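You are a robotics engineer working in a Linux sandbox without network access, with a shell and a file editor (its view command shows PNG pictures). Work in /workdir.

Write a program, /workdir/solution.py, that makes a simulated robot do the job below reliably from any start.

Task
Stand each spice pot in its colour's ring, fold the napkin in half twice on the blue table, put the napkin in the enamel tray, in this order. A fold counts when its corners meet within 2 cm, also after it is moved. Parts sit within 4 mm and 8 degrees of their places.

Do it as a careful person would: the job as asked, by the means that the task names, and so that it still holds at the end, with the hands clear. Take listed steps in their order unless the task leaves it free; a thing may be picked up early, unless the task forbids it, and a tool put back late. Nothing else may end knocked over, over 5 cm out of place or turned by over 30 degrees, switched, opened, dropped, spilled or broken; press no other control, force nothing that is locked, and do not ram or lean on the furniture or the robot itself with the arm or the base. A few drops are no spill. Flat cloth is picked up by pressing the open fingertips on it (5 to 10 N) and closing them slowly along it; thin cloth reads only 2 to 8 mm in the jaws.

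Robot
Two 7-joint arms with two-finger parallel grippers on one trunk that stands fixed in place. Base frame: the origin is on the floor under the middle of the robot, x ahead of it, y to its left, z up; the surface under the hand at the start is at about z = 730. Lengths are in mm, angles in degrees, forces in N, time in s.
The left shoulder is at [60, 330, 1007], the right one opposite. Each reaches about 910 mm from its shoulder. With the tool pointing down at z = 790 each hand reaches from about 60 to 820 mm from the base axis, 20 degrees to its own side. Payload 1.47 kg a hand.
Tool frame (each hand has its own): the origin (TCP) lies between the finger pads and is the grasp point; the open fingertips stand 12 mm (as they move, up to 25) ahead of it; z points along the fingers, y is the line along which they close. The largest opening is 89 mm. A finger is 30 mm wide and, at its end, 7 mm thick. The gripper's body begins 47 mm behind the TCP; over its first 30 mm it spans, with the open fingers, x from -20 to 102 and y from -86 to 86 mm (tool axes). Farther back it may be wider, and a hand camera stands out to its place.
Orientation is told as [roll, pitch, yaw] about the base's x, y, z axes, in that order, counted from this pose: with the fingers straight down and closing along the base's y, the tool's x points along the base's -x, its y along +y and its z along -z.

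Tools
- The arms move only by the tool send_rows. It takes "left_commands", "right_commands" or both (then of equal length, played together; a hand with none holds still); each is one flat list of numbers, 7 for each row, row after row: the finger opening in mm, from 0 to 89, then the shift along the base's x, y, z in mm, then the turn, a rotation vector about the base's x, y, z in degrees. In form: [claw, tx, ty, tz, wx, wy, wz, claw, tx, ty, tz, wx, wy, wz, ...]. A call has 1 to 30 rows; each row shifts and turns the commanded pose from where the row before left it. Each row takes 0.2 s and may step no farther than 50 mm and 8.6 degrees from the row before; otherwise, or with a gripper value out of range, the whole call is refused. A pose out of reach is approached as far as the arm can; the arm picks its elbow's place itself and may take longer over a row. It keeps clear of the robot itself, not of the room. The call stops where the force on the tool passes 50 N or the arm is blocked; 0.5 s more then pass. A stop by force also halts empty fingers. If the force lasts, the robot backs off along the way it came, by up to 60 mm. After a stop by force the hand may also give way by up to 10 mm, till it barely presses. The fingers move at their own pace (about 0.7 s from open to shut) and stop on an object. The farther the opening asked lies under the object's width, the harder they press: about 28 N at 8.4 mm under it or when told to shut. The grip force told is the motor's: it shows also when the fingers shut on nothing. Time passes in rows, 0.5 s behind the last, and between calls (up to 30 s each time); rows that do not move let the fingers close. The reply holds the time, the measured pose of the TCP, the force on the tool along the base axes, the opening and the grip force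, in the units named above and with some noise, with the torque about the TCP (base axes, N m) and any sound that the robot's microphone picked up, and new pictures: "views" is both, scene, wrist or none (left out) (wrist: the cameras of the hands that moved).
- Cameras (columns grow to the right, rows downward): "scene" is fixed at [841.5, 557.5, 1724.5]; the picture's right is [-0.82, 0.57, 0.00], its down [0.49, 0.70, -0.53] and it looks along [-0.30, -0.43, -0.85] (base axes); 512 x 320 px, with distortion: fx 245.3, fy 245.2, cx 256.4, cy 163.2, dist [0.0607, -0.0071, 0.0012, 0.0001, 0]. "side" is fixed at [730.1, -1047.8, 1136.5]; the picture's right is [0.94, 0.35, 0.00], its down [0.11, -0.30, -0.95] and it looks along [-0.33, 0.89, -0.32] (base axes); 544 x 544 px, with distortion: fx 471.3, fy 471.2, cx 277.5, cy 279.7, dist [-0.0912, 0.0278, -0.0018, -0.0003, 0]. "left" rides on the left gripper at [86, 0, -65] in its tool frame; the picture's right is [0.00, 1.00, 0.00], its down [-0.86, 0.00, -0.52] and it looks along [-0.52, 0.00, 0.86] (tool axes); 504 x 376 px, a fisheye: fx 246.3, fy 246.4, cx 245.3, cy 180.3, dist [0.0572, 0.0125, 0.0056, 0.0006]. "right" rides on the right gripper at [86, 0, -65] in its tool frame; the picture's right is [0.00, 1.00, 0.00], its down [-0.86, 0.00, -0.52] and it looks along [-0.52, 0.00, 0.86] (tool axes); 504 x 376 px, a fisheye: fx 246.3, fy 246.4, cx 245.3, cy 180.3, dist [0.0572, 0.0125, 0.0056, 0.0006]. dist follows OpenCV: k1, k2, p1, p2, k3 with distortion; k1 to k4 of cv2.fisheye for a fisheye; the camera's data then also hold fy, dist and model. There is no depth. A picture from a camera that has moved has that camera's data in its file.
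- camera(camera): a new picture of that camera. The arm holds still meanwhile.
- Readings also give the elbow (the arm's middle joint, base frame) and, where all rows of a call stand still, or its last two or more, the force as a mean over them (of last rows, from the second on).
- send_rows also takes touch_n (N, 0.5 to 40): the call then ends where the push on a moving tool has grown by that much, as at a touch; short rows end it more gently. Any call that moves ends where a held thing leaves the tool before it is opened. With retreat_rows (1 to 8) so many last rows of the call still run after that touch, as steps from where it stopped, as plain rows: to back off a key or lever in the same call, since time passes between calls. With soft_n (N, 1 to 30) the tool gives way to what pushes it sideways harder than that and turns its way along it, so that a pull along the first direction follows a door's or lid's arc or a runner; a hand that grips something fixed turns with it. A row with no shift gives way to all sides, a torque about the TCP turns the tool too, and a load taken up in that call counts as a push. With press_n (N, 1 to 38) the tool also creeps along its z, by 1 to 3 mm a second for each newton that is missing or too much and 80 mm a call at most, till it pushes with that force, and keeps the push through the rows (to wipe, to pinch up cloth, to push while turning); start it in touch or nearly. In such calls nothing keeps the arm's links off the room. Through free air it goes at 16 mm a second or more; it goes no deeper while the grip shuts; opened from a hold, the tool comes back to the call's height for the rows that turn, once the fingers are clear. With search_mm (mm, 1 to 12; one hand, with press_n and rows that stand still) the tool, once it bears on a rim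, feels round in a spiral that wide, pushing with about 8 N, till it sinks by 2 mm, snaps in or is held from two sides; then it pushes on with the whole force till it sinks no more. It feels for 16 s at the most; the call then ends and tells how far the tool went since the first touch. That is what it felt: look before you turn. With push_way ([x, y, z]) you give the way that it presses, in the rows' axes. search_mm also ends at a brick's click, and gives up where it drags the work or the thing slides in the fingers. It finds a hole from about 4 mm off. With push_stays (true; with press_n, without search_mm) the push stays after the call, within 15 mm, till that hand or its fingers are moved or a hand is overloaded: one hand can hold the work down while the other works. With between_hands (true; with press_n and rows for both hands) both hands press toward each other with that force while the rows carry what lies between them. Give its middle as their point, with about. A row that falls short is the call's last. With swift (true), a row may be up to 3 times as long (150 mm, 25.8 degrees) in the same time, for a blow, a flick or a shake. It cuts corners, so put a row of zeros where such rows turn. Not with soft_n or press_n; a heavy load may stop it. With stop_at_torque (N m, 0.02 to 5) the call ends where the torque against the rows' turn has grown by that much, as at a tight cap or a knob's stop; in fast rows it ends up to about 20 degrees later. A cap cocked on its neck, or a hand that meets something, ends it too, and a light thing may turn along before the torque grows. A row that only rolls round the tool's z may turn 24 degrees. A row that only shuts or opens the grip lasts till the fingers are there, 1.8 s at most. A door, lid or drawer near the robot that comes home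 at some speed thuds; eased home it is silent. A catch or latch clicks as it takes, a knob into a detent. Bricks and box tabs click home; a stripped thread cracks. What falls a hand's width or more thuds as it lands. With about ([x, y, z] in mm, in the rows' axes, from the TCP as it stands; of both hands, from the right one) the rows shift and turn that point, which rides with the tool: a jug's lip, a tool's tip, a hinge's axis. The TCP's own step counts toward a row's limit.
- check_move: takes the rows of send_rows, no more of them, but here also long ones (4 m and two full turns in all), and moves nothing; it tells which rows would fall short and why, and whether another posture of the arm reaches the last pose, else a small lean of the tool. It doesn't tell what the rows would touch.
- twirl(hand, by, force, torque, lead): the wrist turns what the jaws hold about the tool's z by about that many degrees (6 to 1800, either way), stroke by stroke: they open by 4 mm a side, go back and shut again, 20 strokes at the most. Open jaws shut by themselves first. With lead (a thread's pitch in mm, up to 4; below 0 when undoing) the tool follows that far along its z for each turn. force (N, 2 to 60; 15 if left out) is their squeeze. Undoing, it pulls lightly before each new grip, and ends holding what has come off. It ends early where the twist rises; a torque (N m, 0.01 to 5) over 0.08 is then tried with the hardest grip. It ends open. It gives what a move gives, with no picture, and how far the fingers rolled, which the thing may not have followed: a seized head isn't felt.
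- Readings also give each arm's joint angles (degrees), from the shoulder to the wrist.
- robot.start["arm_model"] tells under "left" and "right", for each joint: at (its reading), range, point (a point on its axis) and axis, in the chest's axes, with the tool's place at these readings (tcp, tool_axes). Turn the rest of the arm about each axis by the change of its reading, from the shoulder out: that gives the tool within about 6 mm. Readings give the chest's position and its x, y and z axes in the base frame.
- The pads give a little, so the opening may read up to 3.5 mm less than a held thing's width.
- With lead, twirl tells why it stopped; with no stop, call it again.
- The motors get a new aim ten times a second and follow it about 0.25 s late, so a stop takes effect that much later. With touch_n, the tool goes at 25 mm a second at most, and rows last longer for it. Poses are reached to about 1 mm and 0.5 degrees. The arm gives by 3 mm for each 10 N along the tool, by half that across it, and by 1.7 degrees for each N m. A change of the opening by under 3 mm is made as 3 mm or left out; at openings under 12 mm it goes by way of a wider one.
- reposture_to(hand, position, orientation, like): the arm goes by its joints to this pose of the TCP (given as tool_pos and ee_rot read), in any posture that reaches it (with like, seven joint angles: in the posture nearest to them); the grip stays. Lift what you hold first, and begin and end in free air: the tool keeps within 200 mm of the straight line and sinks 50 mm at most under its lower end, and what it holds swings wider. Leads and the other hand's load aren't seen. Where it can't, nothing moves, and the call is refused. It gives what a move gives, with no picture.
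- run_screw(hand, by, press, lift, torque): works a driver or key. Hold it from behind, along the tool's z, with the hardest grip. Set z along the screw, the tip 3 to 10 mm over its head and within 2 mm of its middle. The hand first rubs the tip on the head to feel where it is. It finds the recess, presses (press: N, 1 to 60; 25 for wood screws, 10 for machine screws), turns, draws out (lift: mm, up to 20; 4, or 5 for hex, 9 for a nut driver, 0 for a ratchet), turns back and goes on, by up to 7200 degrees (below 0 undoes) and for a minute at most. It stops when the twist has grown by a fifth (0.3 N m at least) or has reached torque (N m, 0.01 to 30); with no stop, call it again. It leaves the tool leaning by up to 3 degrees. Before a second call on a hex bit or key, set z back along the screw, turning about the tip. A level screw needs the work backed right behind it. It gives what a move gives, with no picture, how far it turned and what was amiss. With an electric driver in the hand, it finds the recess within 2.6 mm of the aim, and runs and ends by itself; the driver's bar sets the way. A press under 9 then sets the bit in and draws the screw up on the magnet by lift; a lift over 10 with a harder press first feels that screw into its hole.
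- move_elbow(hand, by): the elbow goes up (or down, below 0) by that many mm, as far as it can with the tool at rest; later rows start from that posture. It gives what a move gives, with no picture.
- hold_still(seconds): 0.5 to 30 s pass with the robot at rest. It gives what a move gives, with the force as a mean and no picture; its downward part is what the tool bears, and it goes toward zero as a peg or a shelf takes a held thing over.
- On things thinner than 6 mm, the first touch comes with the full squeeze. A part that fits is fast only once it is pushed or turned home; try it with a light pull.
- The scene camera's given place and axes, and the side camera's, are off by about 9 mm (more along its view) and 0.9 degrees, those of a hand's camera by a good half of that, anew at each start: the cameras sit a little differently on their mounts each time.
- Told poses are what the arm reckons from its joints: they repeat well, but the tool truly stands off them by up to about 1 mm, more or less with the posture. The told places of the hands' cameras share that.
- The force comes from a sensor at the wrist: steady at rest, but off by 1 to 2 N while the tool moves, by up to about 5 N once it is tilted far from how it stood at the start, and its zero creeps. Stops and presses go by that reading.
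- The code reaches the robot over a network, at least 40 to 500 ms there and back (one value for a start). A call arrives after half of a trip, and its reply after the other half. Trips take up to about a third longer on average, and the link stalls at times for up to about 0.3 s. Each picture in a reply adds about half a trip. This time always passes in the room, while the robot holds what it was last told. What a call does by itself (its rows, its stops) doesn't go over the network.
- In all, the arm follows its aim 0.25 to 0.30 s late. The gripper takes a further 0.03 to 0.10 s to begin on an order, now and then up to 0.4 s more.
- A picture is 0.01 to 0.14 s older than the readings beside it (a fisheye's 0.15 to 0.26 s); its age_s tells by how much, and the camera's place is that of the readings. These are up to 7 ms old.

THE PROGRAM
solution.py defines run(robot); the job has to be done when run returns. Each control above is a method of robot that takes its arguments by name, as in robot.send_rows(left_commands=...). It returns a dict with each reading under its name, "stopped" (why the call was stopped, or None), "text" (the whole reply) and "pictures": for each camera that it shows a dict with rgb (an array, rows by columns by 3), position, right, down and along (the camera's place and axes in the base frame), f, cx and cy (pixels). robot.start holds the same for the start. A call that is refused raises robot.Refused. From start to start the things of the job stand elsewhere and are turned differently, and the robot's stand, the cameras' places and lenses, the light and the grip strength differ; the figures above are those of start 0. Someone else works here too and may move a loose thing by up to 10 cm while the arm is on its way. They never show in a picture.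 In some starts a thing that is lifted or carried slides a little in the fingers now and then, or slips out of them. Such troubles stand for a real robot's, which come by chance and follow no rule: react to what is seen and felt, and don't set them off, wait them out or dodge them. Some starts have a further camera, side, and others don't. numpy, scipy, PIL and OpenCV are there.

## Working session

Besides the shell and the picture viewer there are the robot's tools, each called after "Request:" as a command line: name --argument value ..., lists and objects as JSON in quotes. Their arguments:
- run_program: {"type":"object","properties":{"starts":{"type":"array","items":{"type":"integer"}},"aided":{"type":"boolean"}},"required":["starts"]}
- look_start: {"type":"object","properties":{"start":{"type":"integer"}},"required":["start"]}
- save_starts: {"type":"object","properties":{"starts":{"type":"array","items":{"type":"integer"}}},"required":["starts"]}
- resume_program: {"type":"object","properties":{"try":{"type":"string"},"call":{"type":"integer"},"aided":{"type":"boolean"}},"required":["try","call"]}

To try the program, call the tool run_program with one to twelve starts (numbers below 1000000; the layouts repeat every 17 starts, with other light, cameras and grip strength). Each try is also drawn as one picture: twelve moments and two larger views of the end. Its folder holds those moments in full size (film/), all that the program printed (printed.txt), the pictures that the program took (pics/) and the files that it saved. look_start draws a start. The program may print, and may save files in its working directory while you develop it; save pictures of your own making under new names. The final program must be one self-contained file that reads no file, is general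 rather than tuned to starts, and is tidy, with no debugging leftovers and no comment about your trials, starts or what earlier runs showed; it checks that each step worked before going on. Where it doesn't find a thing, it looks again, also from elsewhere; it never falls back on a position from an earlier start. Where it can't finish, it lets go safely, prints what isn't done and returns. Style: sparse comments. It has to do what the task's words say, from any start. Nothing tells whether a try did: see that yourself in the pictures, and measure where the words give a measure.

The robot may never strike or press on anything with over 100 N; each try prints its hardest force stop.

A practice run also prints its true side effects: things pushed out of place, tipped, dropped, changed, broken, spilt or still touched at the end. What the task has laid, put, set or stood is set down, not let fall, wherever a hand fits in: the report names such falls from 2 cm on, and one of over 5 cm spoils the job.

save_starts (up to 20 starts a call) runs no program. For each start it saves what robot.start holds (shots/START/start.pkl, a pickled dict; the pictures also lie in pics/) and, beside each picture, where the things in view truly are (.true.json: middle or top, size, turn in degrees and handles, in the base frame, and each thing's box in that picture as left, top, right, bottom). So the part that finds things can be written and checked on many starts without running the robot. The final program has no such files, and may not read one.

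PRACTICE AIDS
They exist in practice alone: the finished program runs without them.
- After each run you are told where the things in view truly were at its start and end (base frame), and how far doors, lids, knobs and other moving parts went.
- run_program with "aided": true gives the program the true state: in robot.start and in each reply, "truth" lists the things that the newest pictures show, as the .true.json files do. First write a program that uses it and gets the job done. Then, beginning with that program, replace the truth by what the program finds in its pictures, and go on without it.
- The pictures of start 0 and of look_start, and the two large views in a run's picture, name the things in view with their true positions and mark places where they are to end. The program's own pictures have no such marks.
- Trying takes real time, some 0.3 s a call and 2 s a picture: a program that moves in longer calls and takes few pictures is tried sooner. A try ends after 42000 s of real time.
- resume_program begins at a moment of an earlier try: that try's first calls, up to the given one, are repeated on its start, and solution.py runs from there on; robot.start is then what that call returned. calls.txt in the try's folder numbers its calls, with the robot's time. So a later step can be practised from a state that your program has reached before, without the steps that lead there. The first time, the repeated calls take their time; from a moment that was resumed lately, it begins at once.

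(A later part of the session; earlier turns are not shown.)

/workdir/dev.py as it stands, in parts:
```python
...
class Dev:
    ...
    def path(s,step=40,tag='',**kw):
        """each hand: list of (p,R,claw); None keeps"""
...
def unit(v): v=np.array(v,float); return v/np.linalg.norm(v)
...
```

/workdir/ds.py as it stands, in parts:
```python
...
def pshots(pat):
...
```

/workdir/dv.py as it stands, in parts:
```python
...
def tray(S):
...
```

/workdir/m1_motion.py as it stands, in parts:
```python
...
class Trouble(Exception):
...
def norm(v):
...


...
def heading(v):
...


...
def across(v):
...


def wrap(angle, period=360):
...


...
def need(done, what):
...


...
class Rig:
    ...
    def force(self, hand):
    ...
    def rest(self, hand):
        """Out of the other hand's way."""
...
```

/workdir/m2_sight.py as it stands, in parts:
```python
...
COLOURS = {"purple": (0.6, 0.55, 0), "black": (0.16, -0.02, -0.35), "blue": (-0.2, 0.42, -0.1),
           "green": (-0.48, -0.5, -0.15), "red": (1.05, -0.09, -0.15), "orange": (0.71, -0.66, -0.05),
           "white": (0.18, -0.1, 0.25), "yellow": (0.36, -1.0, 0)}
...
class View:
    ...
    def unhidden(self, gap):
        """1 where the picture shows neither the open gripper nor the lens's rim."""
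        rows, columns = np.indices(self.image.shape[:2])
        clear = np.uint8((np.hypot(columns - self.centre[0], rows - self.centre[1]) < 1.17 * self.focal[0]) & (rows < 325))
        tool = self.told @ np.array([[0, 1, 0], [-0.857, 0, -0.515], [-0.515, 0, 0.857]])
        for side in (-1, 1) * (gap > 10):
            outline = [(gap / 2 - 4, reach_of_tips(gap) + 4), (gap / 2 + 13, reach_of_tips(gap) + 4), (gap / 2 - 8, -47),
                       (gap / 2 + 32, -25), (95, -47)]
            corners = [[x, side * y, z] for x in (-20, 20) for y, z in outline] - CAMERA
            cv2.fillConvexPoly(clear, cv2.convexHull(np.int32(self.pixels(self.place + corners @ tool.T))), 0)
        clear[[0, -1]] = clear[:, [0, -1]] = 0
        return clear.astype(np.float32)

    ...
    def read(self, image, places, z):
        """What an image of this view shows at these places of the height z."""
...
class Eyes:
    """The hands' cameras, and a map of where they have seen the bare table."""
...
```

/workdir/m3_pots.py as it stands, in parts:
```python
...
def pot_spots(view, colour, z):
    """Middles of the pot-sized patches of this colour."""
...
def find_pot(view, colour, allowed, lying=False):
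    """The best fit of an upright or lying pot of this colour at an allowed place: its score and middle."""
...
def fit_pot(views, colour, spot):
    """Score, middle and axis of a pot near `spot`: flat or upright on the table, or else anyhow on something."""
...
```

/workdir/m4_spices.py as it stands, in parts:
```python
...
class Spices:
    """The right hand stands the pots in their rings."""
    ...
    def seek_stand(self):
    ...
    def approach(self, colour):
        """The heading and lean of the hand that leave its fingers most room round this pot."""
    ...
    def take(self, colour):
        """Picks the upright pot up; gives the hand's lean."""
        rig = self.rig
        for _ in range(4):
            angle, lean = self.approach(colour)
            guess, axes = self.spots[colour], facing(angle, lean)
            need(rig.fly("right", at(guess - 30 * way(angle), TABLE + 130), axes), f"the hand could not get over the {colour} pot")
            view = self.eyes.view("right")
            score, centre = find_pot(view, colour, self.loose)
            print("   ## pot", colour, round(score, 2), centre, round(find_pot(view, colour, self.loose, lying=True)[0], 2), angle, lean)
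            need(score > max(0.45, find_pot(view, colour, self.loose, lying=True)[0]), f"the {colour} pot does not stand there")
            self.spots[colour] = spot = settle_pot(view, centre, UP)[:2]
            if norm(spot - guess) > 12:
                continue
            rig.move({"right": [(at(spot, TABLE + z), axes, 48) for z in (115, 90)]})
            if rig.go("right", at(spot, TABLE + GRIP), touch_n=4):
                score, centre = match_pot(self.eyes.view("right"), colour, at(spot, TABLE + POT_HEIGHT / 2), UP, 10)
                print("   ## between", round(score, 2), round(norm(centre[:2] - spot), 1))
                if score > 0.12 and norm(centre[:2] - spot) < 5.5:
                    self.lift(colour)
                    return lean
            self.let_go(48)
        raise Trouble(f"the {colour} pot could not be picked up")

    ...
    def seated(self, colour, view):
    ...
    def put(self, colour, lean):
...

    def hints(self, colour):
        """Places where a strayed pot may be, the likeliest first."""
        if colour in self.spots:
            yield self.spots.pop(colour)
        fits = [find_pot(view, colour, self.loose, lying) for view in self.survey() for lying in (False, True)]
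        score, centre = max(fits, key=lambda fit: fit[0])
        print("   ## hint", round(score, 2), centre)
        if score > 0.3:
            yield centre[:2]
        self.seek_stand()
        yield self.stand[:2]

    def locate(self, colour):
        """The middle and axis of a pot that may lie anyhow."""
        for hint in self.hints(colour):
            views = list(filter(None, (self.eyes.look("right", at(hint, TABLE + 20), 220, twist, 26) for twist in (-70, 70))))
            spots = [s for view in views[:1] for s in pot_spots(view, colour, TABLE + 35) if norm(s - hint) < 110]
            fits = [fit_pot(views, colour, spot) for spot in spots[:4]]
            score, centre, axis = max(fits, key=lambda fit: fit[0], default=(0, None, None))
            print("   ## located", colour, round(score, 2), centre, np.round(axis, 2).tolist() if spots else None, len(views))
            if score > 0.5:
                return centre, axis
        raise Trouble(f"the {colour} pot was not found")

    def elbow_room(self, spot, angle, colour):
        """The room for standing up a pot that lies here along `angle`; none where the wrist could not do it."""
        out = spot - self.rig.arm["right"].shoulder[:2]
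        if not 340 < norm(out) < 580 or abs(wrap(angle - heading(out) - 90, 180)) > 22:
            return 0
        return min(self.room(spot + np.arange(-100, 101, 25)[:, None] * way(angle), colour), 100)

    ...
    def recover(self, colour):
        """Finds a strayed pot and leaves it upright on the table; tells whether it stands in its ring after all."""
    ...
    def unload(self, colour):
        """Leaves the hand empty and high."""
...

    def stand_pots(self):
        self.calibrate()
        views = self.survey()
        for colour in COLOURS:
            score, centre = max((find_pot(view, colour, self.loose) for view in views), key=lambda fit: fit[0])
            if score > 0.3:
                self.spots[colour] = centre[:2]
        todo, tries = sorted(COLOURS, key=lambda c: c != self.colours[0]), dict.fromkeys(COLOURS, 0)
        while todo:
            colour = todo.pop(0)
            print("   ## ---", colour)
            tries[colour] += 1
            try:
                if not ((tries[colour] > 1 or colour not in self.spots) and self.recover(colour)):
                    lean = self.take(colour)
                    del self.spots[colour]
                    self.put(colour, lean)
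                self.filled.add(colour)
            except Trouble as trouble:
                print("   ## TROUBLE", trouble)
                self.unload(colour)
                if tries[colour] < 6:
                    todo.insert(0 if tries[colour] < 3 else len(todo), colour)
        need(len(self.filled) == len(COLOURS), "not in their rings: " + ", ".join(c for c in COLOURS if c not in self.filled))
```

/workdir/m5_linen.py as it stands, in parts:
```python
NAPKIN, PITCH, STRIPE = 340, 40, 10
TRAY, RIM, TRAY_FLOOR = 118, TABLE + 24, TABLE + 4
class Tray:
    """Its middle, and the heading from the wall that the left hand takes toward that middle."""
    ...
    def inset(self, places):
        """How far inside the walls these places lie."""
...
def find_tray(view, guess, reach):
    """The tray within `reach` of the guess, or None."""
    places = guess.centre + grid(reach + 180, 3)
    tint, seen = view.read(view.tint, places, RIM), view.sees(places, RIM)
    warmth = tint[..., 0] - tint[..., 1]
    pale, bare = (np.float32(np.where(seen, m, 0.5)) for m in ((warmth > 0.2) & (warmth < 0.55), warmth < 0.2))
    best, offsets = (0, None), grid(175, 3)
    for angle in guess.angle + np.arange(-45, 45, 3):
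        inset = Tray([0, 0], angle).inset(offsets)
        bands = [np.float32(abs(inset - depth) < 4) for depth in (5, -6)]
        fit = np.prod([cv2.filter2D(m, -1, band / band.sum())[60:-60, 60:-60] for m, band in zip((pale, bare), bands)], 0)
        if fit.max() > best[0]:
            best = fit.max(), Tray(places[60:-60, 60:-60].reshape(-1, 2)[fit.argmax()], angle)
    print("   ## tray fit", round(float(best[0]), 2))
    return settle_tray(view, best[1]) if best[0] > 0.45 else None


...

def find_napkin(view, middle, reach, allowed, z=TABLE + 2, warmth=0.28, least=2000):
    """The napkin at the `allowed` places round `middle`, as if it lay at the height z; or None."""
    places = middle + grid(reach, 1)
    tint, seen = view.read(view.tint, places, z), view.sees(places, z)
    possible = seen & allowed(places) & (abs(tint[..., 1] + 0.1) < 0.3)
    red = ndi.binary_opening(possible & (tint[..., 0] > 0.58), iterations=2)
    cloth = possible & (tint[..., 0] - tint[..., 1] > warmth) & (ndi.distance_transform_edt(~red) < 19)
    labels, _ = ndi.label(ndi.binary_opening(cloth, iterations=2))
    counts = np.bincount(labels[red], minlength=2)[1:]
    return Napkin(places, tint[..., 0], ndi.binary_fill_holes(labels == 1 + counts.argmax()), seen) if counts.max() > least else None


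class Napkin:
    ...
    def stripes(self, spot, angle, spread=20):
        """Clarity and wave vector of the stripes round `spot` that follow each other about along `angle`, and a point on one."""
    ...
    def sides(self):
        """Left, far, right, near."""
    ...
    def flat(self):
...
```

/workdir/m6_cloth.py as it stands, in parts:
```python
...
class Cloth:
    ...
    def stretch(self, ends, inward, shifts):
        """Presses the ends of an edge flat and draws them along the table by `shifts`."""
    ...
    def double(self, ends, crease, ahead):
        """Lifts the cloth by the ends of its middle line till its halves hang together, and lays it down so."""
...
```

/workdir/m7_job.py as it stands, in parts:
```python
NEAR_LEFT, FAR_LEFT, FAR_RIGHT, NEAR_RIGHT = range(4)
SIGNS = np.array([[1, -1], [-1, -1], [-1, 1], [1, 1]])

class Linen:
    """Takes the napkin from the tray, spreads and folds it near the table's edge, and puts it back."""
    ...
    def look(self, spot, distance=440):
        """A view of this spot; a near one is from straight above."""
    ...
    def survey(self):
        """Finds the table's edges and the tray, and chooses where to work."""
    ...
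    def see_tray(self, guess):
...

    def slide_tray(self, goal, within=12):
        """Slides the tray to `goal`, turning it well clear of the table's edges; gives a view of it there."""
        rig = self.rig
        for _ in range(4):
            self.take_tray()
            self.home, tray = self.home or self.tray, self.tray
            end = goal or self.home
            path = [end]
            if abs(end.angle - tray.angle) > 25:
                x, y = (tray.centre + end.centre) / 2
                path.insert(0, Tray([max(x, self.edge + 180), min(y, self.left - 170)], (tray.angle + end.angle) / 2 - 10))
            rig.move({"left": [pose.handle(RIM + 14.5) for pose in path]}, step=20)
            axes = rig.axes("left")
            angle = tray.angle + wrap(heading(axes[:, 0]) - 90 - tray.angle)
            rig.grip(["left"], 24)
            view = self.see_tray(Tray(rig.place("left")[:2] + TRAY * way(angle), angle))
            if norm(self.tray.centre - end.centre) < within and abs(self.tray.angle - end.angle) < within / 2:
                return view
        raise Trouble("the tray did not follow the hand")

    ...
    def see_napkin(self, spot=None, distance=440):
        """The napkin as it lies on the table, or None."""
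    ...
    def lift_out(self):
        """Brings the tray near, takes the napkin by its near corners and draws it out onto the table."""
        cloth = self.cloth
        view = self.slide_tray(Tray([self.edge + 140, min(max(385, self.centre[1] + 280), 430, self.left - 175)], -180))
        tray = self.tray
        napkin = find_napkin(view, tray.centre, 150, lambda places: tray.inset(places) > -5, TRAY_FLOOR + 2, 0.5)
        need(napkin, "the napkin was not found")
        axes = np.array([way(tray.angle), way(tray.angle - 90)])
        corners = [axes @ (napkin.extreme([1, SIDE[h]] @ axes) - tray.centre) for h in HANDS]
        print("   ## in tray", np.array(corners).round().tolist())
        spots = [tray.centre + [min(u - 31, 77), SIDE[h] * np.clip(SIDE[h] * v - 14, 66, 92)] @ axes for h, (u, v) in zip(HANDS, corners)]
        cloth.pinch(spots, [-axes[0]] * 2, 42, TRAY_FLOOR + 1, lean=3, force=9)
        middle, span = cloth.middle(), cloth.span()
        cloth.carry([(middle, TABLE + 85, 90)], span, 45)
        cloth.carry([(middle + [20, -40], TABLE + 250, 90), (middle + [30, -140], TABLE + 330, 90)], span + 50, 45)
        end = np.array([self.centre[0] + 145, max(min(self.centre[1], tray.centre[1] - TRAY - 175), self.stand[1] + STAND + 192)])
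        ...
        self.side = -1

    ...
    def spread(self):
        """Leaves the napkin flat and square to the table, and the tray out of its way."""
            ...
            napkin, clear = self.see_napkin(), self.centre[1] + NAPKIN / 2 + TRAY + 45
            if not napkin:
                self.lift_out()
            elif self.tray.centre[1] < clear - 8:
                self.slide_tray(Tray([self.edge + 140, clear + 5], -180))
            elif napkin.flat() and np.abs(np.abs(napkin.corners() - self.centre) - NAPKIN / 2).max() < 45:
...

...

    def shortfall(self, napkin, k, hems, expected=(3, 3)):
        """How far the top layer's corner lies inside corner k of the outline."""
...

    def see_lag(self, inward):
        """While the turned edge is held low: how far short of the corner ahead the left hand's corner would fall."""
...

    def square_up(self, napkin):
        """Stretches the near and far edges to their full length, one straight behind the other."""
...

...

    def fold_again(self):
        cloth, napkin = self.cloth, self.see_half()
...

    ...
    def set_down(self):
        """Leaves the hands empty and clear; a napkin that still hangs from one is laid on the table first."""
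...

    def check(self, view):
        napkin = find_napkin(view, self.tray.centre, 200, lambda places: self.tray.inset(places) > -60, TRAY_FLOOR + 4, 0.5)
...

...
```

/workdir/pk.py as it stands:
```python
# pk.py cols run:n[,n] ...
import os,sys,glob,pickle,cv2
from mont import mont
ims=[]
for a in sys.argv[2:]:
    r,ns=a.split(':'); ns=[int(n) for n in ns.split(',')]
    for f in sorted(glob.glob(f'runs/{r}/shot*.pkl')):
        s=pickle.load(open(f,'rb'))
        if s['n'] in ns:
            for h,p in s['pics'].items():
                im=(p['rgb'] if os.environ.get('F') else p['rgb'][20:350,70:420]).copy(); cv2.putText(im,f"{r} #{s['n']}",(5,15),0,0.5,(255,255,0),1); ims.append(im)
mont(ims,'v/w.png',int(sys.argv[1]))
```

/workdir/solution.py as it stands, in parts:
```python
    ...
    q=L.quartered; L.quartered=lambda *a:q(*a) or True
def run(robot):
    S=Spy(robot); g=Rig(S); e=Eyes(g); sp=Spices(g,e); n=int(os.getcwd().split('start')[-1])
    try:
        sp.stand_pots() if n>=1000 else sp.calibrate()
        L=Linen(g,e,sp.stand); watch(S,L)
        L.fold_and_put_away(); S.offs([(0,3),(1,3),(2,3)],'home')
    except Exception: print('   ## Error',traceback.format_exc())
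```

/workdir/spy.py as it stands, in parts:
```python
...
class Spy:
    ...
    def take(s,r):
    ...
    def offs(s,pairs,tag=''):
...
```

```bash
cd /workdir && grep -h "## cal" runs/112*/log.txt runs/113*/log.txt | grep -E "\].*\]" | sed 's/   ## cal//; s/  */ /g' | cut -c1-66
python - <<'E'
s=open('m2_sight.py').read()
s=s.replace("(-1, 1) * (gap > 10)","(-1, 1) * (gap > 16)")
open('m2_sight.py','w').write(s)

s=open('m5_linen.py').read()
s=s.replace('''    pale, bare = (np.float32(np.where(seen, m, 0.5)) for m in ((warmth > 0.2) & (warmth < 0.55), warmth < 0.2))
''','''    pale = np.float32(np.where(seen, (warmth > 0.2) & (warmth < 0.55), 0.5))
''').replace("zip((pale, bare), bands)","zip((pale, 1 - pale), bands)")
s=s.replace('''(ndi.distance_transform_edt(~red) < 19)
''','''(ndi.distance_transform_edt(~red) < 19)
    cloth |= ndi.binary_closing(red, iterations=7)
''')
open('m5_linen.py','w').write(s)

s=open('m4_spices.py').read()
s=s.replace('''        for _ in range(4):
            angle, lean = self.approach(colour)''','''        for leeway in (5.5, 7.5, 8.5, 8.5):
            angle, lean = self.approach(colour)''').replace("norm(centre[:2] - spot) < 5.5:","norm(centre[:2] - spot) < leeway:")
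a=s.index('    def hints('); b=s.index('    def elbow_room(')
s=s[:a]+'''    def hints(self, colour):
        """Places where a strayed pot may be, the likeliest first."""
        if colour in self.spots:
            yield self.spots.pop(colour)
        fits, tried = [find_pot(view, colour, self.loose, lying) for view in self.survey() for lying in (False, True)], []
        for score, centre in sorted(fits, key=lambda fit: -fit[0]):
            if score > 0.3 and all(norm(centre[:2] - spot) > 60 for spot in tried):
                tried.append(centre[:2])
                yield centre[:2]
        self.seek_stand()
        yield self.stand[:2]

    def locate(self, colour):
        """The middle and axis of a pot that may lie anyhow."""
        best = (0,)
        for hint in self.hints(colour):
            views = list(filter(None, (self.eyes.look("right", at(hint, TABLE + 20), 220, twist, 26) for twist in (-70, 70))))
            spots = [s for view in views[:1] for s in pot_spots(view, colour, TABLE + 35) if norm(s - hint) < 110]
            best = max([best, *(fit_pot(views, colour, spot) for spot in spots[:4])], key=lambda fit: fit[0])
            print("   ## located", colour, best, len(views))
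            if best[0] > 0.6:
                break
        need(best[0] > 0.5, f"the {colour} pot was not found")
        return best[1:]

'''+s[b:]
a=s.index('    def stand_pots(')
s=s[:a]+'''    def review(self):
        """Keeps as filled only the rings in which their pots are seen to stand."""
        self.seek_stand()
        doubtful = set(self.filled)
        for twist in (0, -70, 70):
            view = doubtful and self.eyes.look("right", at(self.stand, RING_TOP), 230, twist)
            if view:
                doubtful = {colour for colour in doubtful if not self.seated(colour, view)}
        self.filled -= doubtful

    def fill(self):
        todo = sorted((c for c in COLOURS if c not in self.filled), key=lambda c: c != self.colours[0])
        tries = dict.fromkeys(todo, 0)
        while todo:
            colour = todo.pop(0)
            print("   ## ---", colour)
            tries[colour] += 1
            try:
                if not ((tries[colour] > 1 or colour not in self.spots) and self.recover(colour)):
                    lean = self.take(colour)
                    del self.spots[colour]
                    self.put(colour, lean)
                self.filled.add(colour)
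            except Trouble as trouble:
                print("   ## TROUBLE", trouble)
                self.unload(colour)
                if tries[colour] < 6:
                    todo.insert(0 if tries[colour] < 3 else len(todo), colour)

    def stand_pots(self):
        views = self.survey()
        for colour in COLOURS:
            score, centre = max((find_pot(view, colour, self.loose) for view in views), key=lambda fit: fit[0])
            if score > 0.3:
                self.spots[colour] = centre[:2]
        self.fill()
        self.check()

    def check(self):
        standing = len(self.filled)
        self.rig.rest("left")
        self.review()
        if len(self.filled) < standing:
            self.fill()
        need(len(self.filled) == len(COLOURS), "pots not in their rings: " + ", ".join(c for c in COLOURS if c not in self.filled))
'''
open('m4_spices.py','w').write(s)

s=open('m7_job.py').read()
a=s.index('    def shortfall('); b=s.index('    def see_lag(')
s=s[:a]+'''    def see_hems(self, napkin):
        """Notes for each corner of the flat napkin how far from its two edges the first stripes lie."""
        corners, even, votes = napkin.corners(), NAPKIN % PITCH / 2, 0
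        for k, corner in enumerate(corners):
            inward = self.inward(corners, k)
            hems = [d @ (napkin.stripes(corner + 42 * inward.sum(0), heading(d))[2] - corner) for d in inward]
            votes += SIGNS[k] * wrap(np.array(hems) - even, PITCH)
        print("   ## hems", votes / 4)
        self.hems = even + STRIPE / 2 * SIGNS * np.sign(votes)

    def parting(self, napkin, k, hems):
        return napkin.parting(self.inward(napkin.corners(), k), hems)

'''+s[b:]
a=s.index('    def square_up('); b=s.index('    def fold_again(')
s=s[:a]+'''    def slack(self, napkin):
        """How far each corner of the flat napkin must be drawn for it to lie square and without puckers."""
        corners = napkin.corners()
        left = unit(-SIGNS[:, 1] @ corners)
        axes = np.array([-across(left), left])
        places, shifts = corners @ left + SKEW / 2 * SIGNS[:, 0], np.zeros((4, 2))
        shifts[:, 1] = (places.max() + places.min()) / 2 - SIGNS[:, 1] * (NAPKIN / 2 + 1) - places
        for side in ([NEAR_LEFT, FAR_LEFT], [NEAR_RIGHT, FAR_RIGHT]):
            middle = corners[side].mean(0) + 14 * SIGNS[side[0], 1] * left
            off = wrap(axes[0] @ (napkin.stripes(middle, heading(axes[0]))[2] - middle) + NAPKIN / 2 - self.hems[side[0], 0], PITCH)
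            shifts[side, 0] = -SIGNS[side, 0] * np.clip(NAPKIN / 2 - 3 - np.abs((corners[side] - middle) @ axes[0] - off), 0, 20)
        return shifts @ axes

    def square_up(self, napkin):
        self.see_hems(napkin)
        for leeway in (7, 10):
            for ends in ([NEAR_LEFT, NEAR_RIGHT], [FAR_LEFT, FAR_RIGHT]):
                corners, shifts = napkin.corners(), self.slack(napkin)[ends]
                print("   ## shifts", shifts.round().astype(int).tolist())
                if np.abs(shifts).max() > leeway:
                    self.cloth.stretch(corners[ends], self.inward(corners, ends[0])[0], shifts)
                    napkin = self.see_napkin()
                    need(napkin and napkin.flat(), "the napkin does not lie flat")
        return napkin

    def fold_once(self):
        corners = self.square_up(self.spread()).corners()
        self.cloth.double([corners[:2].mean(0), corners[2:].mean(0)], self.centre - [140, 0], -OUT)
        self.side = 1

    def see_half(self):
        napkin = self.see_napkin(self.centre - [55, 0], 360)
        if napkin:
            print("   ## half", napkin.sides())
        self.insist(napkin and np.abs(napkin.sides() - [168, 340] * 2).max() < 20
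                    and max(self.parting(napkin, k, self.hems[k]) for k in (FAR_LEFT, FAR_RIGHT)) < 16,
                    "the first fold's corners do not meet")
        return napkin

    def insist(self, good, what):
        """Unless all is good, the folding begins anew."""
        self.done *= bool(good)
        need(good, what)

    def quartered(self, napkin, k, leeway):
        """Whether the napkin is folded twice with its corners together at the outline's corner k."""
        print("   ## quarter", napkin.sides())
        return (130 < napkin.sides().min() and napkin.sides().max() < 190
                and self.parting(napkin, k, self.hems[NEAR_LEFT, ::1 if k == FAR_RIGHT else -1]) < leeway)

'''+s[b:]
s=s.replace('''        if not napkin:
            self.done = 0
            raise Trouble("the first fold's corners do not meet")
''','')
s=s.replace('''        need(napkin, "the napkin was not found")
        if not self.quartered(napkin, FAR_RIGHT):
            self.done = 0
            raise Trouble("the second fold's corners do not meet")
''','''        self.insist(napkin and self.quartered(napkin, FAR_RIGHT, 18), "the second fold's corners do not meet")
''')
a=s.index('    def check(')
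s=s[:a]+'''    def check(self):
        self.see_tray(self.tray)
        view = self.look(self.tray.centre, 260)
        napkin = view and find_napkin(view, self.tray.centre, 200, lambda places: self.tray.inset(places) > -60, TRAY_FLOOR + 4, 0.5)
        self.insist(napkin and self.tray.inset(napkin.outline).min() > -5, "the napkin does not lie within the tray")
        self.insist(self.quartered(napkin, NEAR_RIGHT, 22), "the napkin's corners have drifted apart in the tray")

    def fold_and_put_away(self):
        self.survey()
        steps, troubles = [self.fold_once, self.fold_again, self.put_in, self.check], []
        while self.done < len(steps):
            try:
                steps[self.done]()
                self.done += 1
            except Trouble as trouble:
                print("   ## TROUBLE", trouble)
                self.set_down()
                troubles.append(trouble)
                need(len(troubles) < 14, f"the napkin is not folded in the tray: {trouble}")

    def return_tray(self):
        if self.home:
            self.slide_tray(self.home)
'''
s=s.replace("SIGNS = np","SKEW = 4\nSIGNS = np",1)
s=s.replace("span + 50, 45)","span + 50 * (napkin.area > 0.33), 45)")
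s=s.replace('''def slide_tray(self, goal, within=12):
        """Slides the tray to `goal`,''','''def slide_tray(self, end):
        """Slides the tray to `end`,''').replace("            end = goal or self.home\n","").replace("< within and","< 12 and").replace("< within / 2","< 6")
s=s.replace('''np.array(corners).round().tolist())
        spots = [tray''','''np.array(corners).round().tolist(), napkin.area)
        spots = [tray''')
open('m7_job.py','w').write(s)
open('m8_run.py','w').write('''def run(robot):
    rig, undone = Rig(robot), []
    eyes = Eyes(rig)
    spices = Spices(rig, eyes)

    def attempt(step):
        try:
            step()
            return True
        except (Trouble, robot.Refused) as trouble:
            undone.append(str(trouble))
            return False

    if attempt(spices.calibrate):
        standing = attempt(spices.stand_pots)
        linen = Linen(rig, eyes, spices.stand)
        attempt(linen.fold_and_put_away)
        attempt(linen.return_tray)
        if standing:
            attempt(spices.check)
    else:
        undone.append("neither the pots nor the napkin were touched")
    for hand in HANDS:
        rig.rest(hand)
    print("Not done: " + "; ".join(undone) if undone else "Done.")
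''')
E
cat > cloth_driver.py <<'E'
import sys,os,traceback; sys.path.insert(0,'/workdir')
import spy
from spy import *
def watch(S,force):
    P=[(0,3),(1,3),(2,3)]
    def after(name,pairs):
        f=getattr(Linen,name)
        def g(*a,**k):
            try: return f(*a,**k)
            finally: S.offs(pairs,name) if pairs else S.nap()
        setattr(Linen,name,g)
    after('see_napkin',None); after('spread',[(1,0),(2,3)]); after('square_up',[(1,0),(2,3)]); after('see_half',[(1,0),(2,3)]); after('quartered',P); after('return_tray',P)
    q=Linen.quartered
    def qq(s,n,k,l):
        r=q(s,n,k,l)
        if k in force: force.remove(k); return False
        return r
    Linen.quartered=qq
def run(robot):
    S=Spy(robot); n=int(os.getcwd().split('start')[-1]); watch(S,{5:[FAR_RIGHT],6:[NEAR_RIGHT]}.get(n//100,[]))
    if n<1000: Spices.stand_pots=Spices.check=lambda s:None
    try: spy.run(S)
    except Exception: print('   ## Error',traceback.format_exc())
E
cp cloth_driver.py solution.py
cat > t25.py <<'E'
from ds import *
import sys
for r in sorted(glob.glob(sys.argv[1])):
    t=open(r+'/log.txt').read(); ns=[int(m) for m in re.findall(r'## offs spread #(\d+)',t)]
    for name,n,h,mk,gap,tcp,T in pshots(r):
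        if n not in ns: continue
        v=mk(); tr=Tray(T['linen tray']['top'][:2],T['linen tray']['yaw']); c=np.array(T['napkin']['centre'][:2])
        nap=find_napkin(v,c,300,lambda p:(tr.inset(p)<-3)&(np.abs(p-c).max(-1)<200)); L=Linen.__new__(Linen); L.see_hems(nap)
        print(name,L.slack(nap).round().astype(int).tolist(),(nap.corners()-np.array(T['napkin']['own_corners'])[:,:2]).round().astype(int).tolist())
E
python t25.py 'runs/113*' | paste - - | sed 's/, /,/g; s/  */ /g'
```

```text
 6 [ 1.8 -2.7 17.2 0.1 0. -0.2] [ 447.4 -171.2 237.5] 0.4857874363
 5 [ 1.9 4. 1.9 -0.2 0.3 -0.1] [ 459.6 -117.7 263.5] 0.21157048869
 5 [ 3.4 3.4 -7. -0.1 -0.4 0.2] [364.3 -83. 284.3] 0.3862121702551
 5 [-3.7 -5.2 -6.4 -0.2 0. 0. ] [ 485.9 -155.3 67. ] 0.22043786397
 6 [ 2.1 0.3 2.1 -0.4 0.3 -0.4] [ 447. -171.3 237.4] 0.34229948714
 6 [-0.8 1.8 -2.1 0.6 -0. 0.5] [ 429.5 -189.8 198. ] 0.35219396945
 6 [ 5.9 -0.1 8.8 0.2 0.1 0.3] [ 513.5 -298.9 175.6] 0.45791748846
 6 [-1.8 0.6 -1.5 0.1 -0.1 0.2] [ 389.8 -182.9 5.9] 0.282925018024
 4 [-3.2 4.2 -9.8 -0.4 -0.5 0.1] [ 519.5 -179.7 258. ] 0.407572975
 6 [-2.4 -2.3 -3.3 -0.2 0.6 0.9] [ 547.3 -306.1 271. ] 0.473362229
 5 [-0.4 6.9 6.1 -0.2 0.1 0.1] [ 493.2 -321.7 4.9] 0.2723558346564
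 5 [-6.7 1.8 3.1 -0.2 -0.1 -0.1] [ 459.4 -118.9 263.7] 0.246883835
 5 [ 6.4 5.1 -1. -0.5 0.1 -0.2] [ 463.3 -309.4 7.6] 0.475549812875
 5 [ 0.2 5.6 4.8 0.1 0.4 -0.2] [364.7 -83.7 284.6] 0.3329099687703
 4 [-1.9 5.2 6.9 0.1 0.8 -0.5] [ 487.7 -154.2 66.8] 0.614039422878
 6 [-3.9 0.7 -0.4 -0.1 0.4 -0.4] [ 594.9 -375.1 270.1] 0.265082663
 ## hems [ 6.6 -5.2]	113_start34 [[-5,-2],[0,16],[10,2],[-5,-6]] [[0,-4],[-2,-1],[-2,-6],[1,-1]]
 ## hems [ 4.3 -6. ]	113_start35 [[-16,2],[2,9],[8,-1],[-3,-9]] [[2,-1],[1,-2],[-2,-6],[1,-2]]
 ## hems [ 6. -4.7]	113_start36 [[-2,9],[1,1],[9,-2],[-4,-7]] [[7,-6],[-1,-2],[-5,-4],[-1,-3]]
 ## hems [ 4.7 -5.7]	113_start37 [[-4,-1],[0,3],[6,1],[-2,-12]] [[-1,0],[0,1],[0,0],[2,0]]
 ## hems [ 5.9 -6.8]	113_start38 [[-4,0],[0,22],[9,0],[-4,-4]] [[2,0],[-2,2],[1,-3],[1,0]]
 ## hems [ 3.8 -8.3]	113_start39 [[-15,2],[2,13],[8,-5],[-12,-1]] [[11,-1],[1,-1],[-2,-5],[6,0]]
 ## hems [ 6.3 -7. ]	113_start40 [[-5,-1],[0,17],[4,1],[-4,-5]] [[-1,0],[-2,0],[-4,-2],[-2,2]]
 ## hems [ 7.5 -6.6]	113_start41 [[-1,-3],[0,10],[4,3],[-2,-12]] [[0,-3],[1,0],[0,-5],[4,0]]
 ## hems [ 5.9 -5.4]	113_start42 [[-11,-2],[1,16],[4,2],[-7,-6]] [[3,-2],[-1,0],[-1,-6],[2,0]]
 ## hems [ 2.2 -7.2]	113_start43 [[-20,4],[0,14],[4,-4],[-4,-5]] [[-3,-1],[-1,1],[0,0],[1,0]]
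 ## hems [ 5.5 -6. ]	113_start43 [[0,8],[4,3],[2,-4],[-3,-15]] [[-4,-3],[-2,1],[0,2],[0,-2]]
 ## hems [ 6. -7.1]	113_start44 [[-10,-1],[3,14],[11,1],[-6,-7]] [[5,-2],[-2,3],[1,-3],[5,-1]]
 ## hems [ 4.3 -4.8]	113_start45 [[-9,-1],[0,9],[0,1],[-1,-11]] [[0,0],[-1,1],[0,1],[2,0]]
```

```bash
cd /workdir && for n in 36 39 44; do grep -E "## plan" runs/113_start$n/log.txt; grep -B2 -m1 "offs spread" runs/113_start$n/log.txt | cut -c1-110; done; F=1 python pk.py 3 113_start36:133 113_start39:99 113_start44:155
```

```text
   ## plan 205 485 [420.   0.]
   ## napkin 0.95 True [[280, 158], [610, 158], [594, -180], [273, -167]]
   NAP  #133 [[273, 164, 731], [611, 160, 731], [598, -177, 738], [273, -164, 731]] 0.98 742.0 d [338, 337, 32
   ## offs spread #133 [[338, -4, 0], [325, -13, 7]] max 471
   ## plan 210 685 [420.  35.]
   ## napkin 0.93 True [[263, 208], [580, 194], [571, -130], [257, -131]]
   NAP  #99 [[252, 209, 731], [579, 195, 731], [573, -125, 735], [251, -131, 731]] 0.98 742.0 d [327, 320, 322
   ## offs spread #99 [[327, -14, 0], [322, 6, 4]] max 463
   ## plan 210 685 [420.  127.8]
   ## napkin 0.95 True [[251, 297], [572, 289], [573, -40], [252, -38]]
   NAP  #155 [[245, 298, 731], [574, 286, 734], [572, -36, 741], [250, -38, 731]] 0.97 741.0 d [329, 322, 322,
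   ## offs spread #155 [[329, -12, 3], [322, 2, 10]] max 468
```

View /workdir/v/w.png

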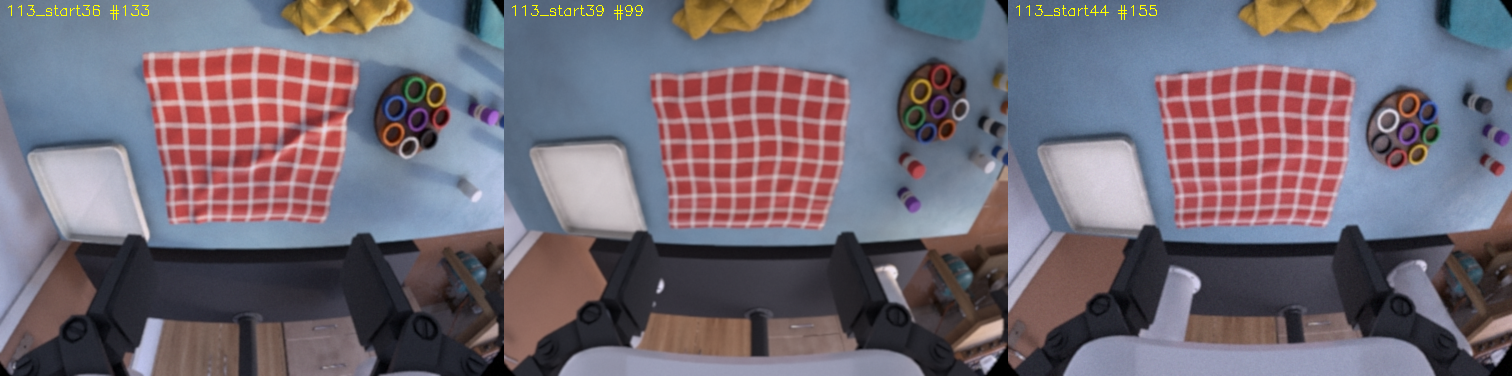

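```bash
cd /workdir && sed -i 's/distance_transform_edt(~red) < 19/distance_transform_edt(~red) < 32/' m5_linen.py && python t25.py 'runs/113*' | grep -v hems | sed 's/, /,/g; s/  */ /g'; sed -i 's/warmth=0.28/warmth=0.22/' m5_linen.py;  python t25.py 'runs/113*' | grep -v hems | sed 's/, /,/g; s/  */ /g' | cut -d' ' -f1,3
```

```text
113_start34 [[-5,-2],[0,16],[10,2],[-5,-6]] [[0,-3],[-2,-1],[-2,-6],[1,-1]]
113_start35 [[-16,2],[2,9],[8,-1],[-3,-9]] [[2,-1],[1,-2],[-2,-6],[1,-2]]
113_start36 [[0,2],[1,1],[10,-2],[-3,-10]] [[1,-2],[-1,-2],[-4,-4],[-1,-3]]
113_start37 [[-4,-1],[0,3],[6,1],[-2,-12]] [[-1,0],[0,1],[0,0],[2,0]]
113_start38 [[-1,-1],[0,23],[9,1],[-4,-4]] [[-1,1],[-2,2],[1,-3],[1,0]]
113_start39 [[-10,3],[2,14],[8,-4],[-8,-2]] [[6,-1],[1,-1],[-2,-5],[3,2]]
113_start40 [[-4,-2],[0,18],[4,2],[-4,-4]] [[-3,1],[-2,0],[-4,-2],[-2,2]]
113_start41 [[0,-4],[0,11],[4,4],[-2,-11]] [[0,-1],[1,0],[0,-5],[4,0]]
113_start42 [[-9,-3],[1,17],[4,3],[-7,-6]] [[1,-1],[-1,0],[-1,-6],[2,0]]
113_start43 [[-20,4],[0,14],[4,-4],[-4,-5]] [[-3,-1],[-1,1],[0,0],[1,0]]
113_start43 [[0,8],[4,3],[2,-4],[-3,-15]] [[-4,-3],[-2,1],[0,2],[0,-2]]
113_start44 [[-5,-1],[3,14],[11,1],[-2,-8]] [[0,-2],[-3,3],[1,-3],[2,0]]
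113_start45 [[-9,-1],[0,9],[0,1],[-1,-11]] [[0,0],[-1,1],[0,1],[2,0]]
113_start34 [[-1,-2],[-1,-1],[-1,-7],[0,-3]]
113_start35 [[1,-1],[1,-1],[-1,-7],[0,-3]]
113_start36 [[0,-1],[0,-2],[-2,-4],[-1,-5]]
113_start37 [[-2,1],[0,1],[1,-1],[0,-1]]
113_start38 [[-2,2],[-2,2],[1,-4],[0,-1]]
113_start39 [[5,-1],[2,0],[-1,-6],[1,0]]
113_start40 [[-3,2],[-2,0],[-3,-3],[-2,0]]
113_start41 [[-1,-1],[1,1],[1,-6],[3,-1]]
113_start42 [[0,0],[0,1],[0,-7],[0,-1]]
113_start43 [[-3,-1],[0,1],[1,-1],[0,-1]]
113_start43 [[-5,-3],[-1,2],[0,0],[0,-3]]
113_start44 [[-1,-1],[-2,4],[1,-4],[0,-2]]
113_start45 [[-1,1],[0,1],[1,0],[1,-1]]
```

```bash
cd /workdir && sed -i 's/warmth=0.22/warmth=0.24/' m5_linen.py
```

```text
(no output)
```

Request:
run_program --starts '[522,523,524,627,628,613]' --aided true

```text
start 522: the program ran to its end; ended at 1111 s after 458 calls; force stops 0; side effects: none; picture: runs/114_start522/film.png
truly, at the start (base frame, mm): spice stand middle [512.0, -254.0, 743.0], turned 102.0 degrees; salt pot middle [549.0, -406.0, 758.0], turned 82.0 degrees; pepper pot middle [543.0, -460.0, 758.0], turned 177.0 degrees; chilli pot middle [603.0, -410.0, 758.0], turned 174.0 degrees; turmeric pot middle [553.0, -550.0, 758.0], turned 121.0 degrees; coriander pot middle [692.0, -162.0, 758.0], turned -168.0 degrees; cumin pot middle [686.0, -345.0, 758.0], turned 179.0 degrees; ginger pot middle [694.0, -509.0, 758.0], turned 121.0 degrees; cloves pot middle [712.0, -441.0, 758.0], turned 38.0 degrees; napkin middle [657.0, 420.0, 749.0], its own corners [[624.0, 538.0, 735.0], [513.0, 362.0, 735.0], [665.0, 288.0, 735.0], [787.0, 473.0, 735.0]], 39% lying open; blue table top [740.0, 45.0, 730.0], turned -90.0 degrees; linen tray top [659.0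, 418.0, 734.0], turned -116.0 degrees; folded teal t-shirt middle [878.0, -262.0, 761.0], turned -89.0 degrees; folded teal t-shirt middle [889.0, -269.0, 740.0], turned -91.0 degrees
truly, at the end (base frame, mm): spice stand middle [512.0, -254.0, 743.0], turned 102.0 degrees; salt pot middle [549.0, -406.0, 758.0], turned 82.0 degrees; pepper pot middle [543.0, -460.0, 758.0], turned 177.0 degrees; chilli pot middle [603.0, -410.0, 758.0], turned 174.0 degrees; turmeric pot middle [553.0, -550.0, 758.0], turned 121.0 degrees; coriander pot middle [694.0, -166.0, 758.0], turned -168.0 degrees; cumin pot middle [686.0, -345.0, 758.0], turned 179.0 degrees; ginger pot middle [694.0, -509.0, 758.0], turned 121.0 degrees; cloves pot middle [712.0, -441.0, 758.0], turned 38.0 degrees; napkin middle [656.0, 420.0, 738.0], its own corners [[701.0, 311.0, 735.0], [709.0, 328.0, 735.0], [701.0, 318.0, 745.0], [701.0, 312.0, 736.0]], 27% lying open; blue table top [740.0, 45.0, 730.0], turned -90.0 degrees; linen tray top [657.0, 417.0, 734.0], turned -115.0 degrees; enamel tray middle [657.0, 417.0, 742.0], turned -115.0 degrees; inner sleeve middle [570.0, -665.0, 767.0], turned 0.0 degrees

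start 523: the program ran to its end; ended at 750 s after 399 calls; force stops 1, the hardest at 50 N; side effects: none; picture: runs/114_start523/film.png
truly, at the start (base frame, mm): spice stand middle [417.0, -263.0, 743.0], turned -81.0 degrees; salt pot middle [539.0, -377.0, 758.0], turned 176.0 degrees; pepper pot middle [856.0, -465.0, 758.0], turned 2.0 degrees; chilli pot middle [788.0, -598.0, 758.0], turned 139.0 degrees; turmeric pot middle [568.0, -492.0, 758.0], turned 66.0 degrees; coriander pot middle [636.0, -505.0, 758.0], turned 23.0 degrees; cumin pot middle [630.0, -433.0, 758.0], turned 44.0 degrees; ginger pot middle [567.0, -432.0, 758.0], turned -78.0 degrees; cloves pot middle [570.0, -147.0, 758.0], turned -159.0 degrees; napkin middle [519.0, 296.0, 749.0], its own corners [[436.0, 386.0, 735.0], [416.0, 179.0, 735.0], [586.0, 182.0, 735.0], [610.0, 402.0, 735.0]], 39% lying open; blue table top [690.0, -5.0, 730.0], turned -90.0 degrees; linen tray top [521.0, 295.0, 734.0], turned -88.0 degrees; inner sleeve middle [520.0, -715.0, 767.0], turned 0.0 degrees; flame spreader middle [505.0, -810.0, 743.0], turned 0.0 degrees; enamel tray middle [521.0, 295.0, 742.0], turned -88.0 degrees; outer sleeve middle [630.0, -745.0, 764.0], turned 0.0 degrees
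truly, at the end (base frame, mm): spice stand middle [417.0, -263.0, 743.0], turned -81.0 degrees; salt pot middle [539.0, -377.0, 758.0], turned 176.0 degrees; pepper pot middle [856.0, -465.0, 758.0], turned 2.0 degrees; chilli pot middle [788.0, -598.0, 758.0], turned 139.0 degrees; turmeric pot middle [568.0, -492.0, 758.0], turned 66.0 degrees; coriander pot middle [636.0, -505.0, 758.0], turned 23.0 degrees; cumin pot middle [630.0, -433.0, 758.0], turned 44.0 degrees; ginger pot middle [567.0, -432.0, 758.0], turned -78.0 degrees; cloves pot middle [507.0, -209.0, 745.0], turned -59.0 degrees; napkin middle [521.0, 305.0, 737.0], its own corners [[607.0, 226.0, 735.0], [587.0, 250.0, 735.0], [608.0, 241.0, 747.0], [611.0, 225.0, 735.0]], 28% lying open; blue table top [690.0, -5.0, 730.0], turned -90.0 degrees; linen tray top [520.0, 295.0, 734.0], turned -88.0 degrees; enamel tray middle [520.0, 295.0, 742.0], turned -88.0 degrees; inner sleeve middle [520.0, -715.0, 767.0], turned 0.0 degrees

start 524: the program ran to its end; ended at 1522 s after 792 calls; force stops 0; side effects: none; picture: runs/114_start524/film.png
truly, at the start (base frame, mm): spice stand middle [465.0, -260.0, 743.0], turned 150.0 degrees; salt pot middle [462.0, -659.0, 758.0], turned -158.0 degrees; pepper pot middle [386.0, -478.0, 758.0], turned -132.0 degrees; chilli pot middle [533.0, -596.0, 758.0], turned -97.0 degrees; turmeric pot middle [460.0, -597.0, 758.0], turned 39.0 degrees; coriander pot middle [786.0, -590.0, 758.0], turned 30.0 degrees; cumin pot middle [587.0, -623.0, 758.0], turned 132.0 degrees; ginger pot middle [628.0, -682.0, 758.0], turned 129.0 degrees; cloves pot middle [640.0, -557.0, 758.0], turned 179.0 degrees; napkin middle [691.0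, 187.0, 749.0], its own corners [[624.0, 290.0, 735.0], [571.0, 88.0, 735.0], [738.0, 64.0, 735.0], [799.0, 276.0, 735.0]], 39% lying open; blue table top [690.0, -105.0, 730.0], turned -90.0 degrees; linen tray top [693.0, 186.0, 734.0], turned -98.0 degrees; enamel tray middle [693.0, 186.0, 742.0], turned -98.0 degrees
truly, at the end (base frame, mm): spice stand middle [465.0, -269.0, 743.0], turned 151.0 degrees; salt pot middle [462.0, -659.0, 758.0], turned -158.0 degrees; pepper pot middle [386.0, -478.0, 758.0], turned -132.0 degrees; chilli pot middle [533.0, -596.0, 758.0], turned -97.0 degrees; turmeric pot middle [460.0, -597.0, 758.0], turned 39.0 degrees; coriander pot middle [786.0, -590.0, 758.0], turned 30.0 degrees; cumin pot middle [587.0, -623.0, 758.0], turned 132.0 degrees; ginger pot middle [628.0, -682.0, 758.0], turned 129.0 degrees; cloves pot middle [640.0, -557.0, 758.0], turned 179.0 degrees; napkin middle [687.0, 183.0, 741.0], its own corners [[756.0, 90.0, 738.0], [753.0, 92.0, 737.0], [753.0, 84.0, 736.0], [756.0, 95.0, 735.0]], 25% lying open; blue table top [690.0, -105.0, 730.0], turned -90.0 degrees; linen tray top [692.0, 185.0, 734.0], turned -98.0 degrees; door lever middle [9.0, 682.0, 1021.0], turned to -0.0 degrees (shut 0.0, open 40.0)
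truly, parts that move: door lever turns from 0 (shut) to 40 (open) degrees: -0 at the start, -0 to -0 on the way, -0 at the end

start 627: the program ran to its end; ended at 5179 s after 2439 calls; force stops 0; side effects: none; picture: runs/114_start627/film.png
truly, at the start (base frame, mm): spice stand middle [650.0, -391.0, 743.0], turned -77.0 degrees; salt pot middle [413.0, -524.0, 758.0], turned 95.0 degrees; pepper pot middle [519.0, -329.0, 758.0], turned -123.0 degrees; chilli pot middle [714.0, -636.0, 758.0], turned 126.0 degrees; turmeric pot middle [543.0, -541.0, 758.0], turned 133.0 degrees; coriander pot middle [630.0, -660.0, 758.0], turned -19.0 degrees; cumin pot middle [616.0, -544.0, 758.0], turned 2.0 degrees; ginger pot middle [800.0, -594.0, 758.0], turned -154.0 degrees; cloves pot middle [716.0, -559.0, 758.0], turned 58.0 degrees; napkin middle [636.0, 306.0, 749.0], its own corners [[569.0, 408.0, 735.0], [516.0, 207.0, 735.0], [684.0, 183.0, 735.0], [744.0, 395.0, 735.0]], 39% lying open; blue table top [740.0, -55.0, 730.0], turned -90.0 degrees; linen tray top [638.0, 304.0, 734.0], turned -98.0 degrees; inner sleeve middle [570.0, -765.0, 767.0], turned 0.0 degrees; enamel tray middle [638.0, 304.0, 742.0], turned -98.0 degrees; yellow t-shirt middle [830.0, -47.0, 763.0], its own corners (two of the hem, then the upper outer ends) [[777.0, -126.0, 732.0], [757.0, 49.0, 735.0], [825.0, 20.0, 731.0], [833.0, -69.0, 731.0]], the middle of its top edge [847.0, 17.0, 732.0], 18% lying open
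truly, at the end (base frame, mm): spice stand middle [650.0, -391.0, 743.0], turned -77.0 degrees; salt pot middle [413.0, -524.0, 758.0], turned 95.0 degrees; pepper pot middle [519.0, -329.0, 758.0], turned -123.0 degrees; chilli pot middle [714.0, -636.0, 758.0], turned 126.0 degrees; turmeric pot middle [543.0, -541.0, 758.0], turned 133.0 degrees; coriander pot middle [630.0, -660.0, 758.0], turned -19.0 degrees; cumin pot middle [616.0, -544.0, 758.0], turned 2.0 degrees; ginger pot middle [800.0, -594.0, 758.0], turned -154.0 degrees; cloves pot middle [716.0, -559.0, 758.0], turned 58.0 degrees; napkin middle [534.0, 57.0, 733.0], its own corners [[363.0, 121.0, 734.0], [378.0, -69.0, 731.0], [693.0, -97.0, 731.0], [693.0, 95.0, 740.0]], 76% lying open; blue table top [740.0, -55.0, 730.0], turned -90.0 degrees; linen tray top [640.0, 304.0, 734.0], turned -98.0 degrees; enamel tray middle [640.0, 304.0, 742.0], turned -98.0 degrees; door lever middle [59.0, 732.0, 1021.0], turned to -0.0 degrees (shut 0.0, open 40.0)
truly, parts that move: door lever turns from 0 (shut) to 40 (open) degrees: -0 at the start, -0 to -0 on the way, -0 at the end

start 628: the program ran to its end; ended at 1865 s after 996 calls; force stops 0; side effects: none; picture: runs/114_start628/film.png
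truly, at the start (base frame, mm): spice stand middle [515.0, -252.0, 743.0], turned -7.0 degrees; salt pot middle [471.0, -522.0, 758.0], turned 3.0 degrees; pepper pot middle [625.0, -544.0, 758.0], turned 117.0 degrees; chilli pot middle [393.0, -359.0, 758.0], turned -164.0 degrees; turmeric pot middle [545.0, -506.0, 758.0], turned -131.0 degrees; coriander pot middle [652.0, -609.0, 758.0], turned 18.0 degrees; cumin pot middle [405.0, -569.0, 758.0], turned -68.0 degrees; ginger pot middle [550.0, -565.0, 758.0], turned 7.0 degrees; cloves pot middle [822.0, -533.0, 758.0], turned 72.0 degrees; napkin middle [525.0, 279.0, 749.0], its own corners [[441.0, 368.0, 735.0], [423.0, 161.0, 735.0], [593.0, 166.0, 735.0], [615.0, 386.0, 735.0]], 39% lying open; blue table top [640.0, -55.0, 730.0], turned -90.0 degrees; linen tray top [527.0, 278.0, 734.0], turned -88.0 degrees; enamel tray middle [527.0, 278.0, 742.0], turned -88.0 degrees; yellow t-shirt middle [730.0, -47.0, 763.0], its own corners (two of the hem, then the upper outer ends) [[677.0, -126.0, 732.0], [657.0, 49.0, 735.0], [725.0, 20.0, 731.0], [733.0, -69.0, 731.0]], the middle of its top edge [747.0, 17.0, 732.0], 18% lying open; folded teal t-shirt middle [778.0, -362.0, 761.0], turned -89.0 degrees
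truly, at the end (base frame, mm): spice stand middle [515.0, -252.0, 743.0], turned -7.0 degrees; salt pot middle [471.0, -522.0, 758.0], turned 3.0 degrees; pepper pot middle [625.0, -544.0, 758.0], turned 117.0 degrees; chilli pot middle [393.0, -359.0, 758.0], turned -164.0 degrees; turmeric pot middle [545.0, -506.0, 758.0], turned -131.0 degrees; coriander pot middle [652.0, -609.0, 758.0], turned 18.0 degrees; cumin pot middle [405.0, -569.0, 758.0], turned -68.0 degrees; ginger pot middle [550.0, -565.0, 758.0], turned 7.0 degrees; cloves pot middle [822.0, -533.0, 758.0], turned 72.0 degrees; napkin middle [522.0, 281.0, 738.0], its own corners [[595.0, 191.0, 736.0], [593.0, 203.0, 735.0], [600.0, 205.0, 749.0], [584.0, 211.0, 736.0]], 27% lying open; blue table top [640.0, -55.0, 730.0], turned -90.0 degrees; linen tray top [527.0, 278.0, 734.0], turned -88.0 degrees; enamel tray middle [527.0, 278.0, 742.0], turned -88.0 degrees

start 613: the program ran to its end; ended at 1220 s after 599 calls; force stops 0; side effects: none; picture: runs/114_start613/film.png
truly, at the start (base frame, mm): spice stand middle [430.0, -190.0, 743.0], turned -162.0 degrees; salt pot middle [369.0, -513.0, 758.0], turned 169.0 degrees; pepper pot middle [512.0, -602.0, 758.0], turned 67.0 degrees; chilli pot middle [677.0, -535.0, 758.0], turned 113.0 degrees; turmeric pot middle [590.0, -491.0, 758.0], turned 59.0 degrees; coriander pot middle [648.0, -642.0, 758.0], turned 180.0 degrees; cumin pot middle [545.0, -371.0, 758.0], turned -108.0 degrees; ginger pot middle [601.0, -375.0, 758.0], turned 157.0 degrees; cloves pot middle [387.0, -441.0, 758.0], turned -31.0 degrees; napkin middle [481.0, 248.0, 749.0], its own corners [[373.0, 306.0, 735.0], [423.0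, 103.0, 735.0], [582.0, 163.0, 735.0], [532.0, 378.0, 735.0]], 39% lying open; blue table top [640.0, -55.0, 730.0], turned -90.0 degrees; linen tray top [484.0, 248.0, 734.0], turned -69.0 degrees; enamel tray middle [484.0, 248.0, 742.0], turned -69.0 degrees; yellow t-shirt middle [730.0, -47.0, 763.0], its own corners (two of the hem, then the upper outer ends) [[677.0, -126.0, 732.0], [657.0, 49.0, 735.0], [725.0, 20.0, 731.0], [733.0, -69.0, 731.0]], the middle of its top edge [747.0, 17.0, 732.0], 18% lying open
truly, at the end (base frame, mm): spice stand middle [430.0, -192.0, 743.0], turned -162.0 degrees; salt pot middle [369.0, -513.0, 758.0], turned 169.0 degrees; pepper pot middle [512.0, -602.0, 758.0], turned 67.0 degrees; chilli pot middle [677.0, -535.0, 758.0], turned 113.0 degrees; turmeric pot middle [590.0, -491.0, 758.0], turned 59.0 degrees; coriander pot middle [648.0, -642.0, 758.0], turned 180.0 degrees; cumin pot middle [545.0, -371.0, 758.0], turned -108.0 degrees; ginger pot middle [601.0, -375.0, 758.0], turned 157.0 degrees; cloves pot middle [387.0, -441.0, 758.0], turned -31.0 degrees; napkin middle [478.0, 244.0, 737.0], its own corners [[583.0, 196.0, 735.0], [582.0, 179.0, 735.0], [578.0, 193.0, 739.0], [577.0, 210.0, 735.0]], 28% lying open; blue table top [640.0, -55.0, 730.0], turned -90.0 degrees; linen tray top [484.0, 247.0, 734.0], turned -70.0 degrees; enamel tray middle [484.0, 247.0, 742.0], turned -70.0 degrees
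```

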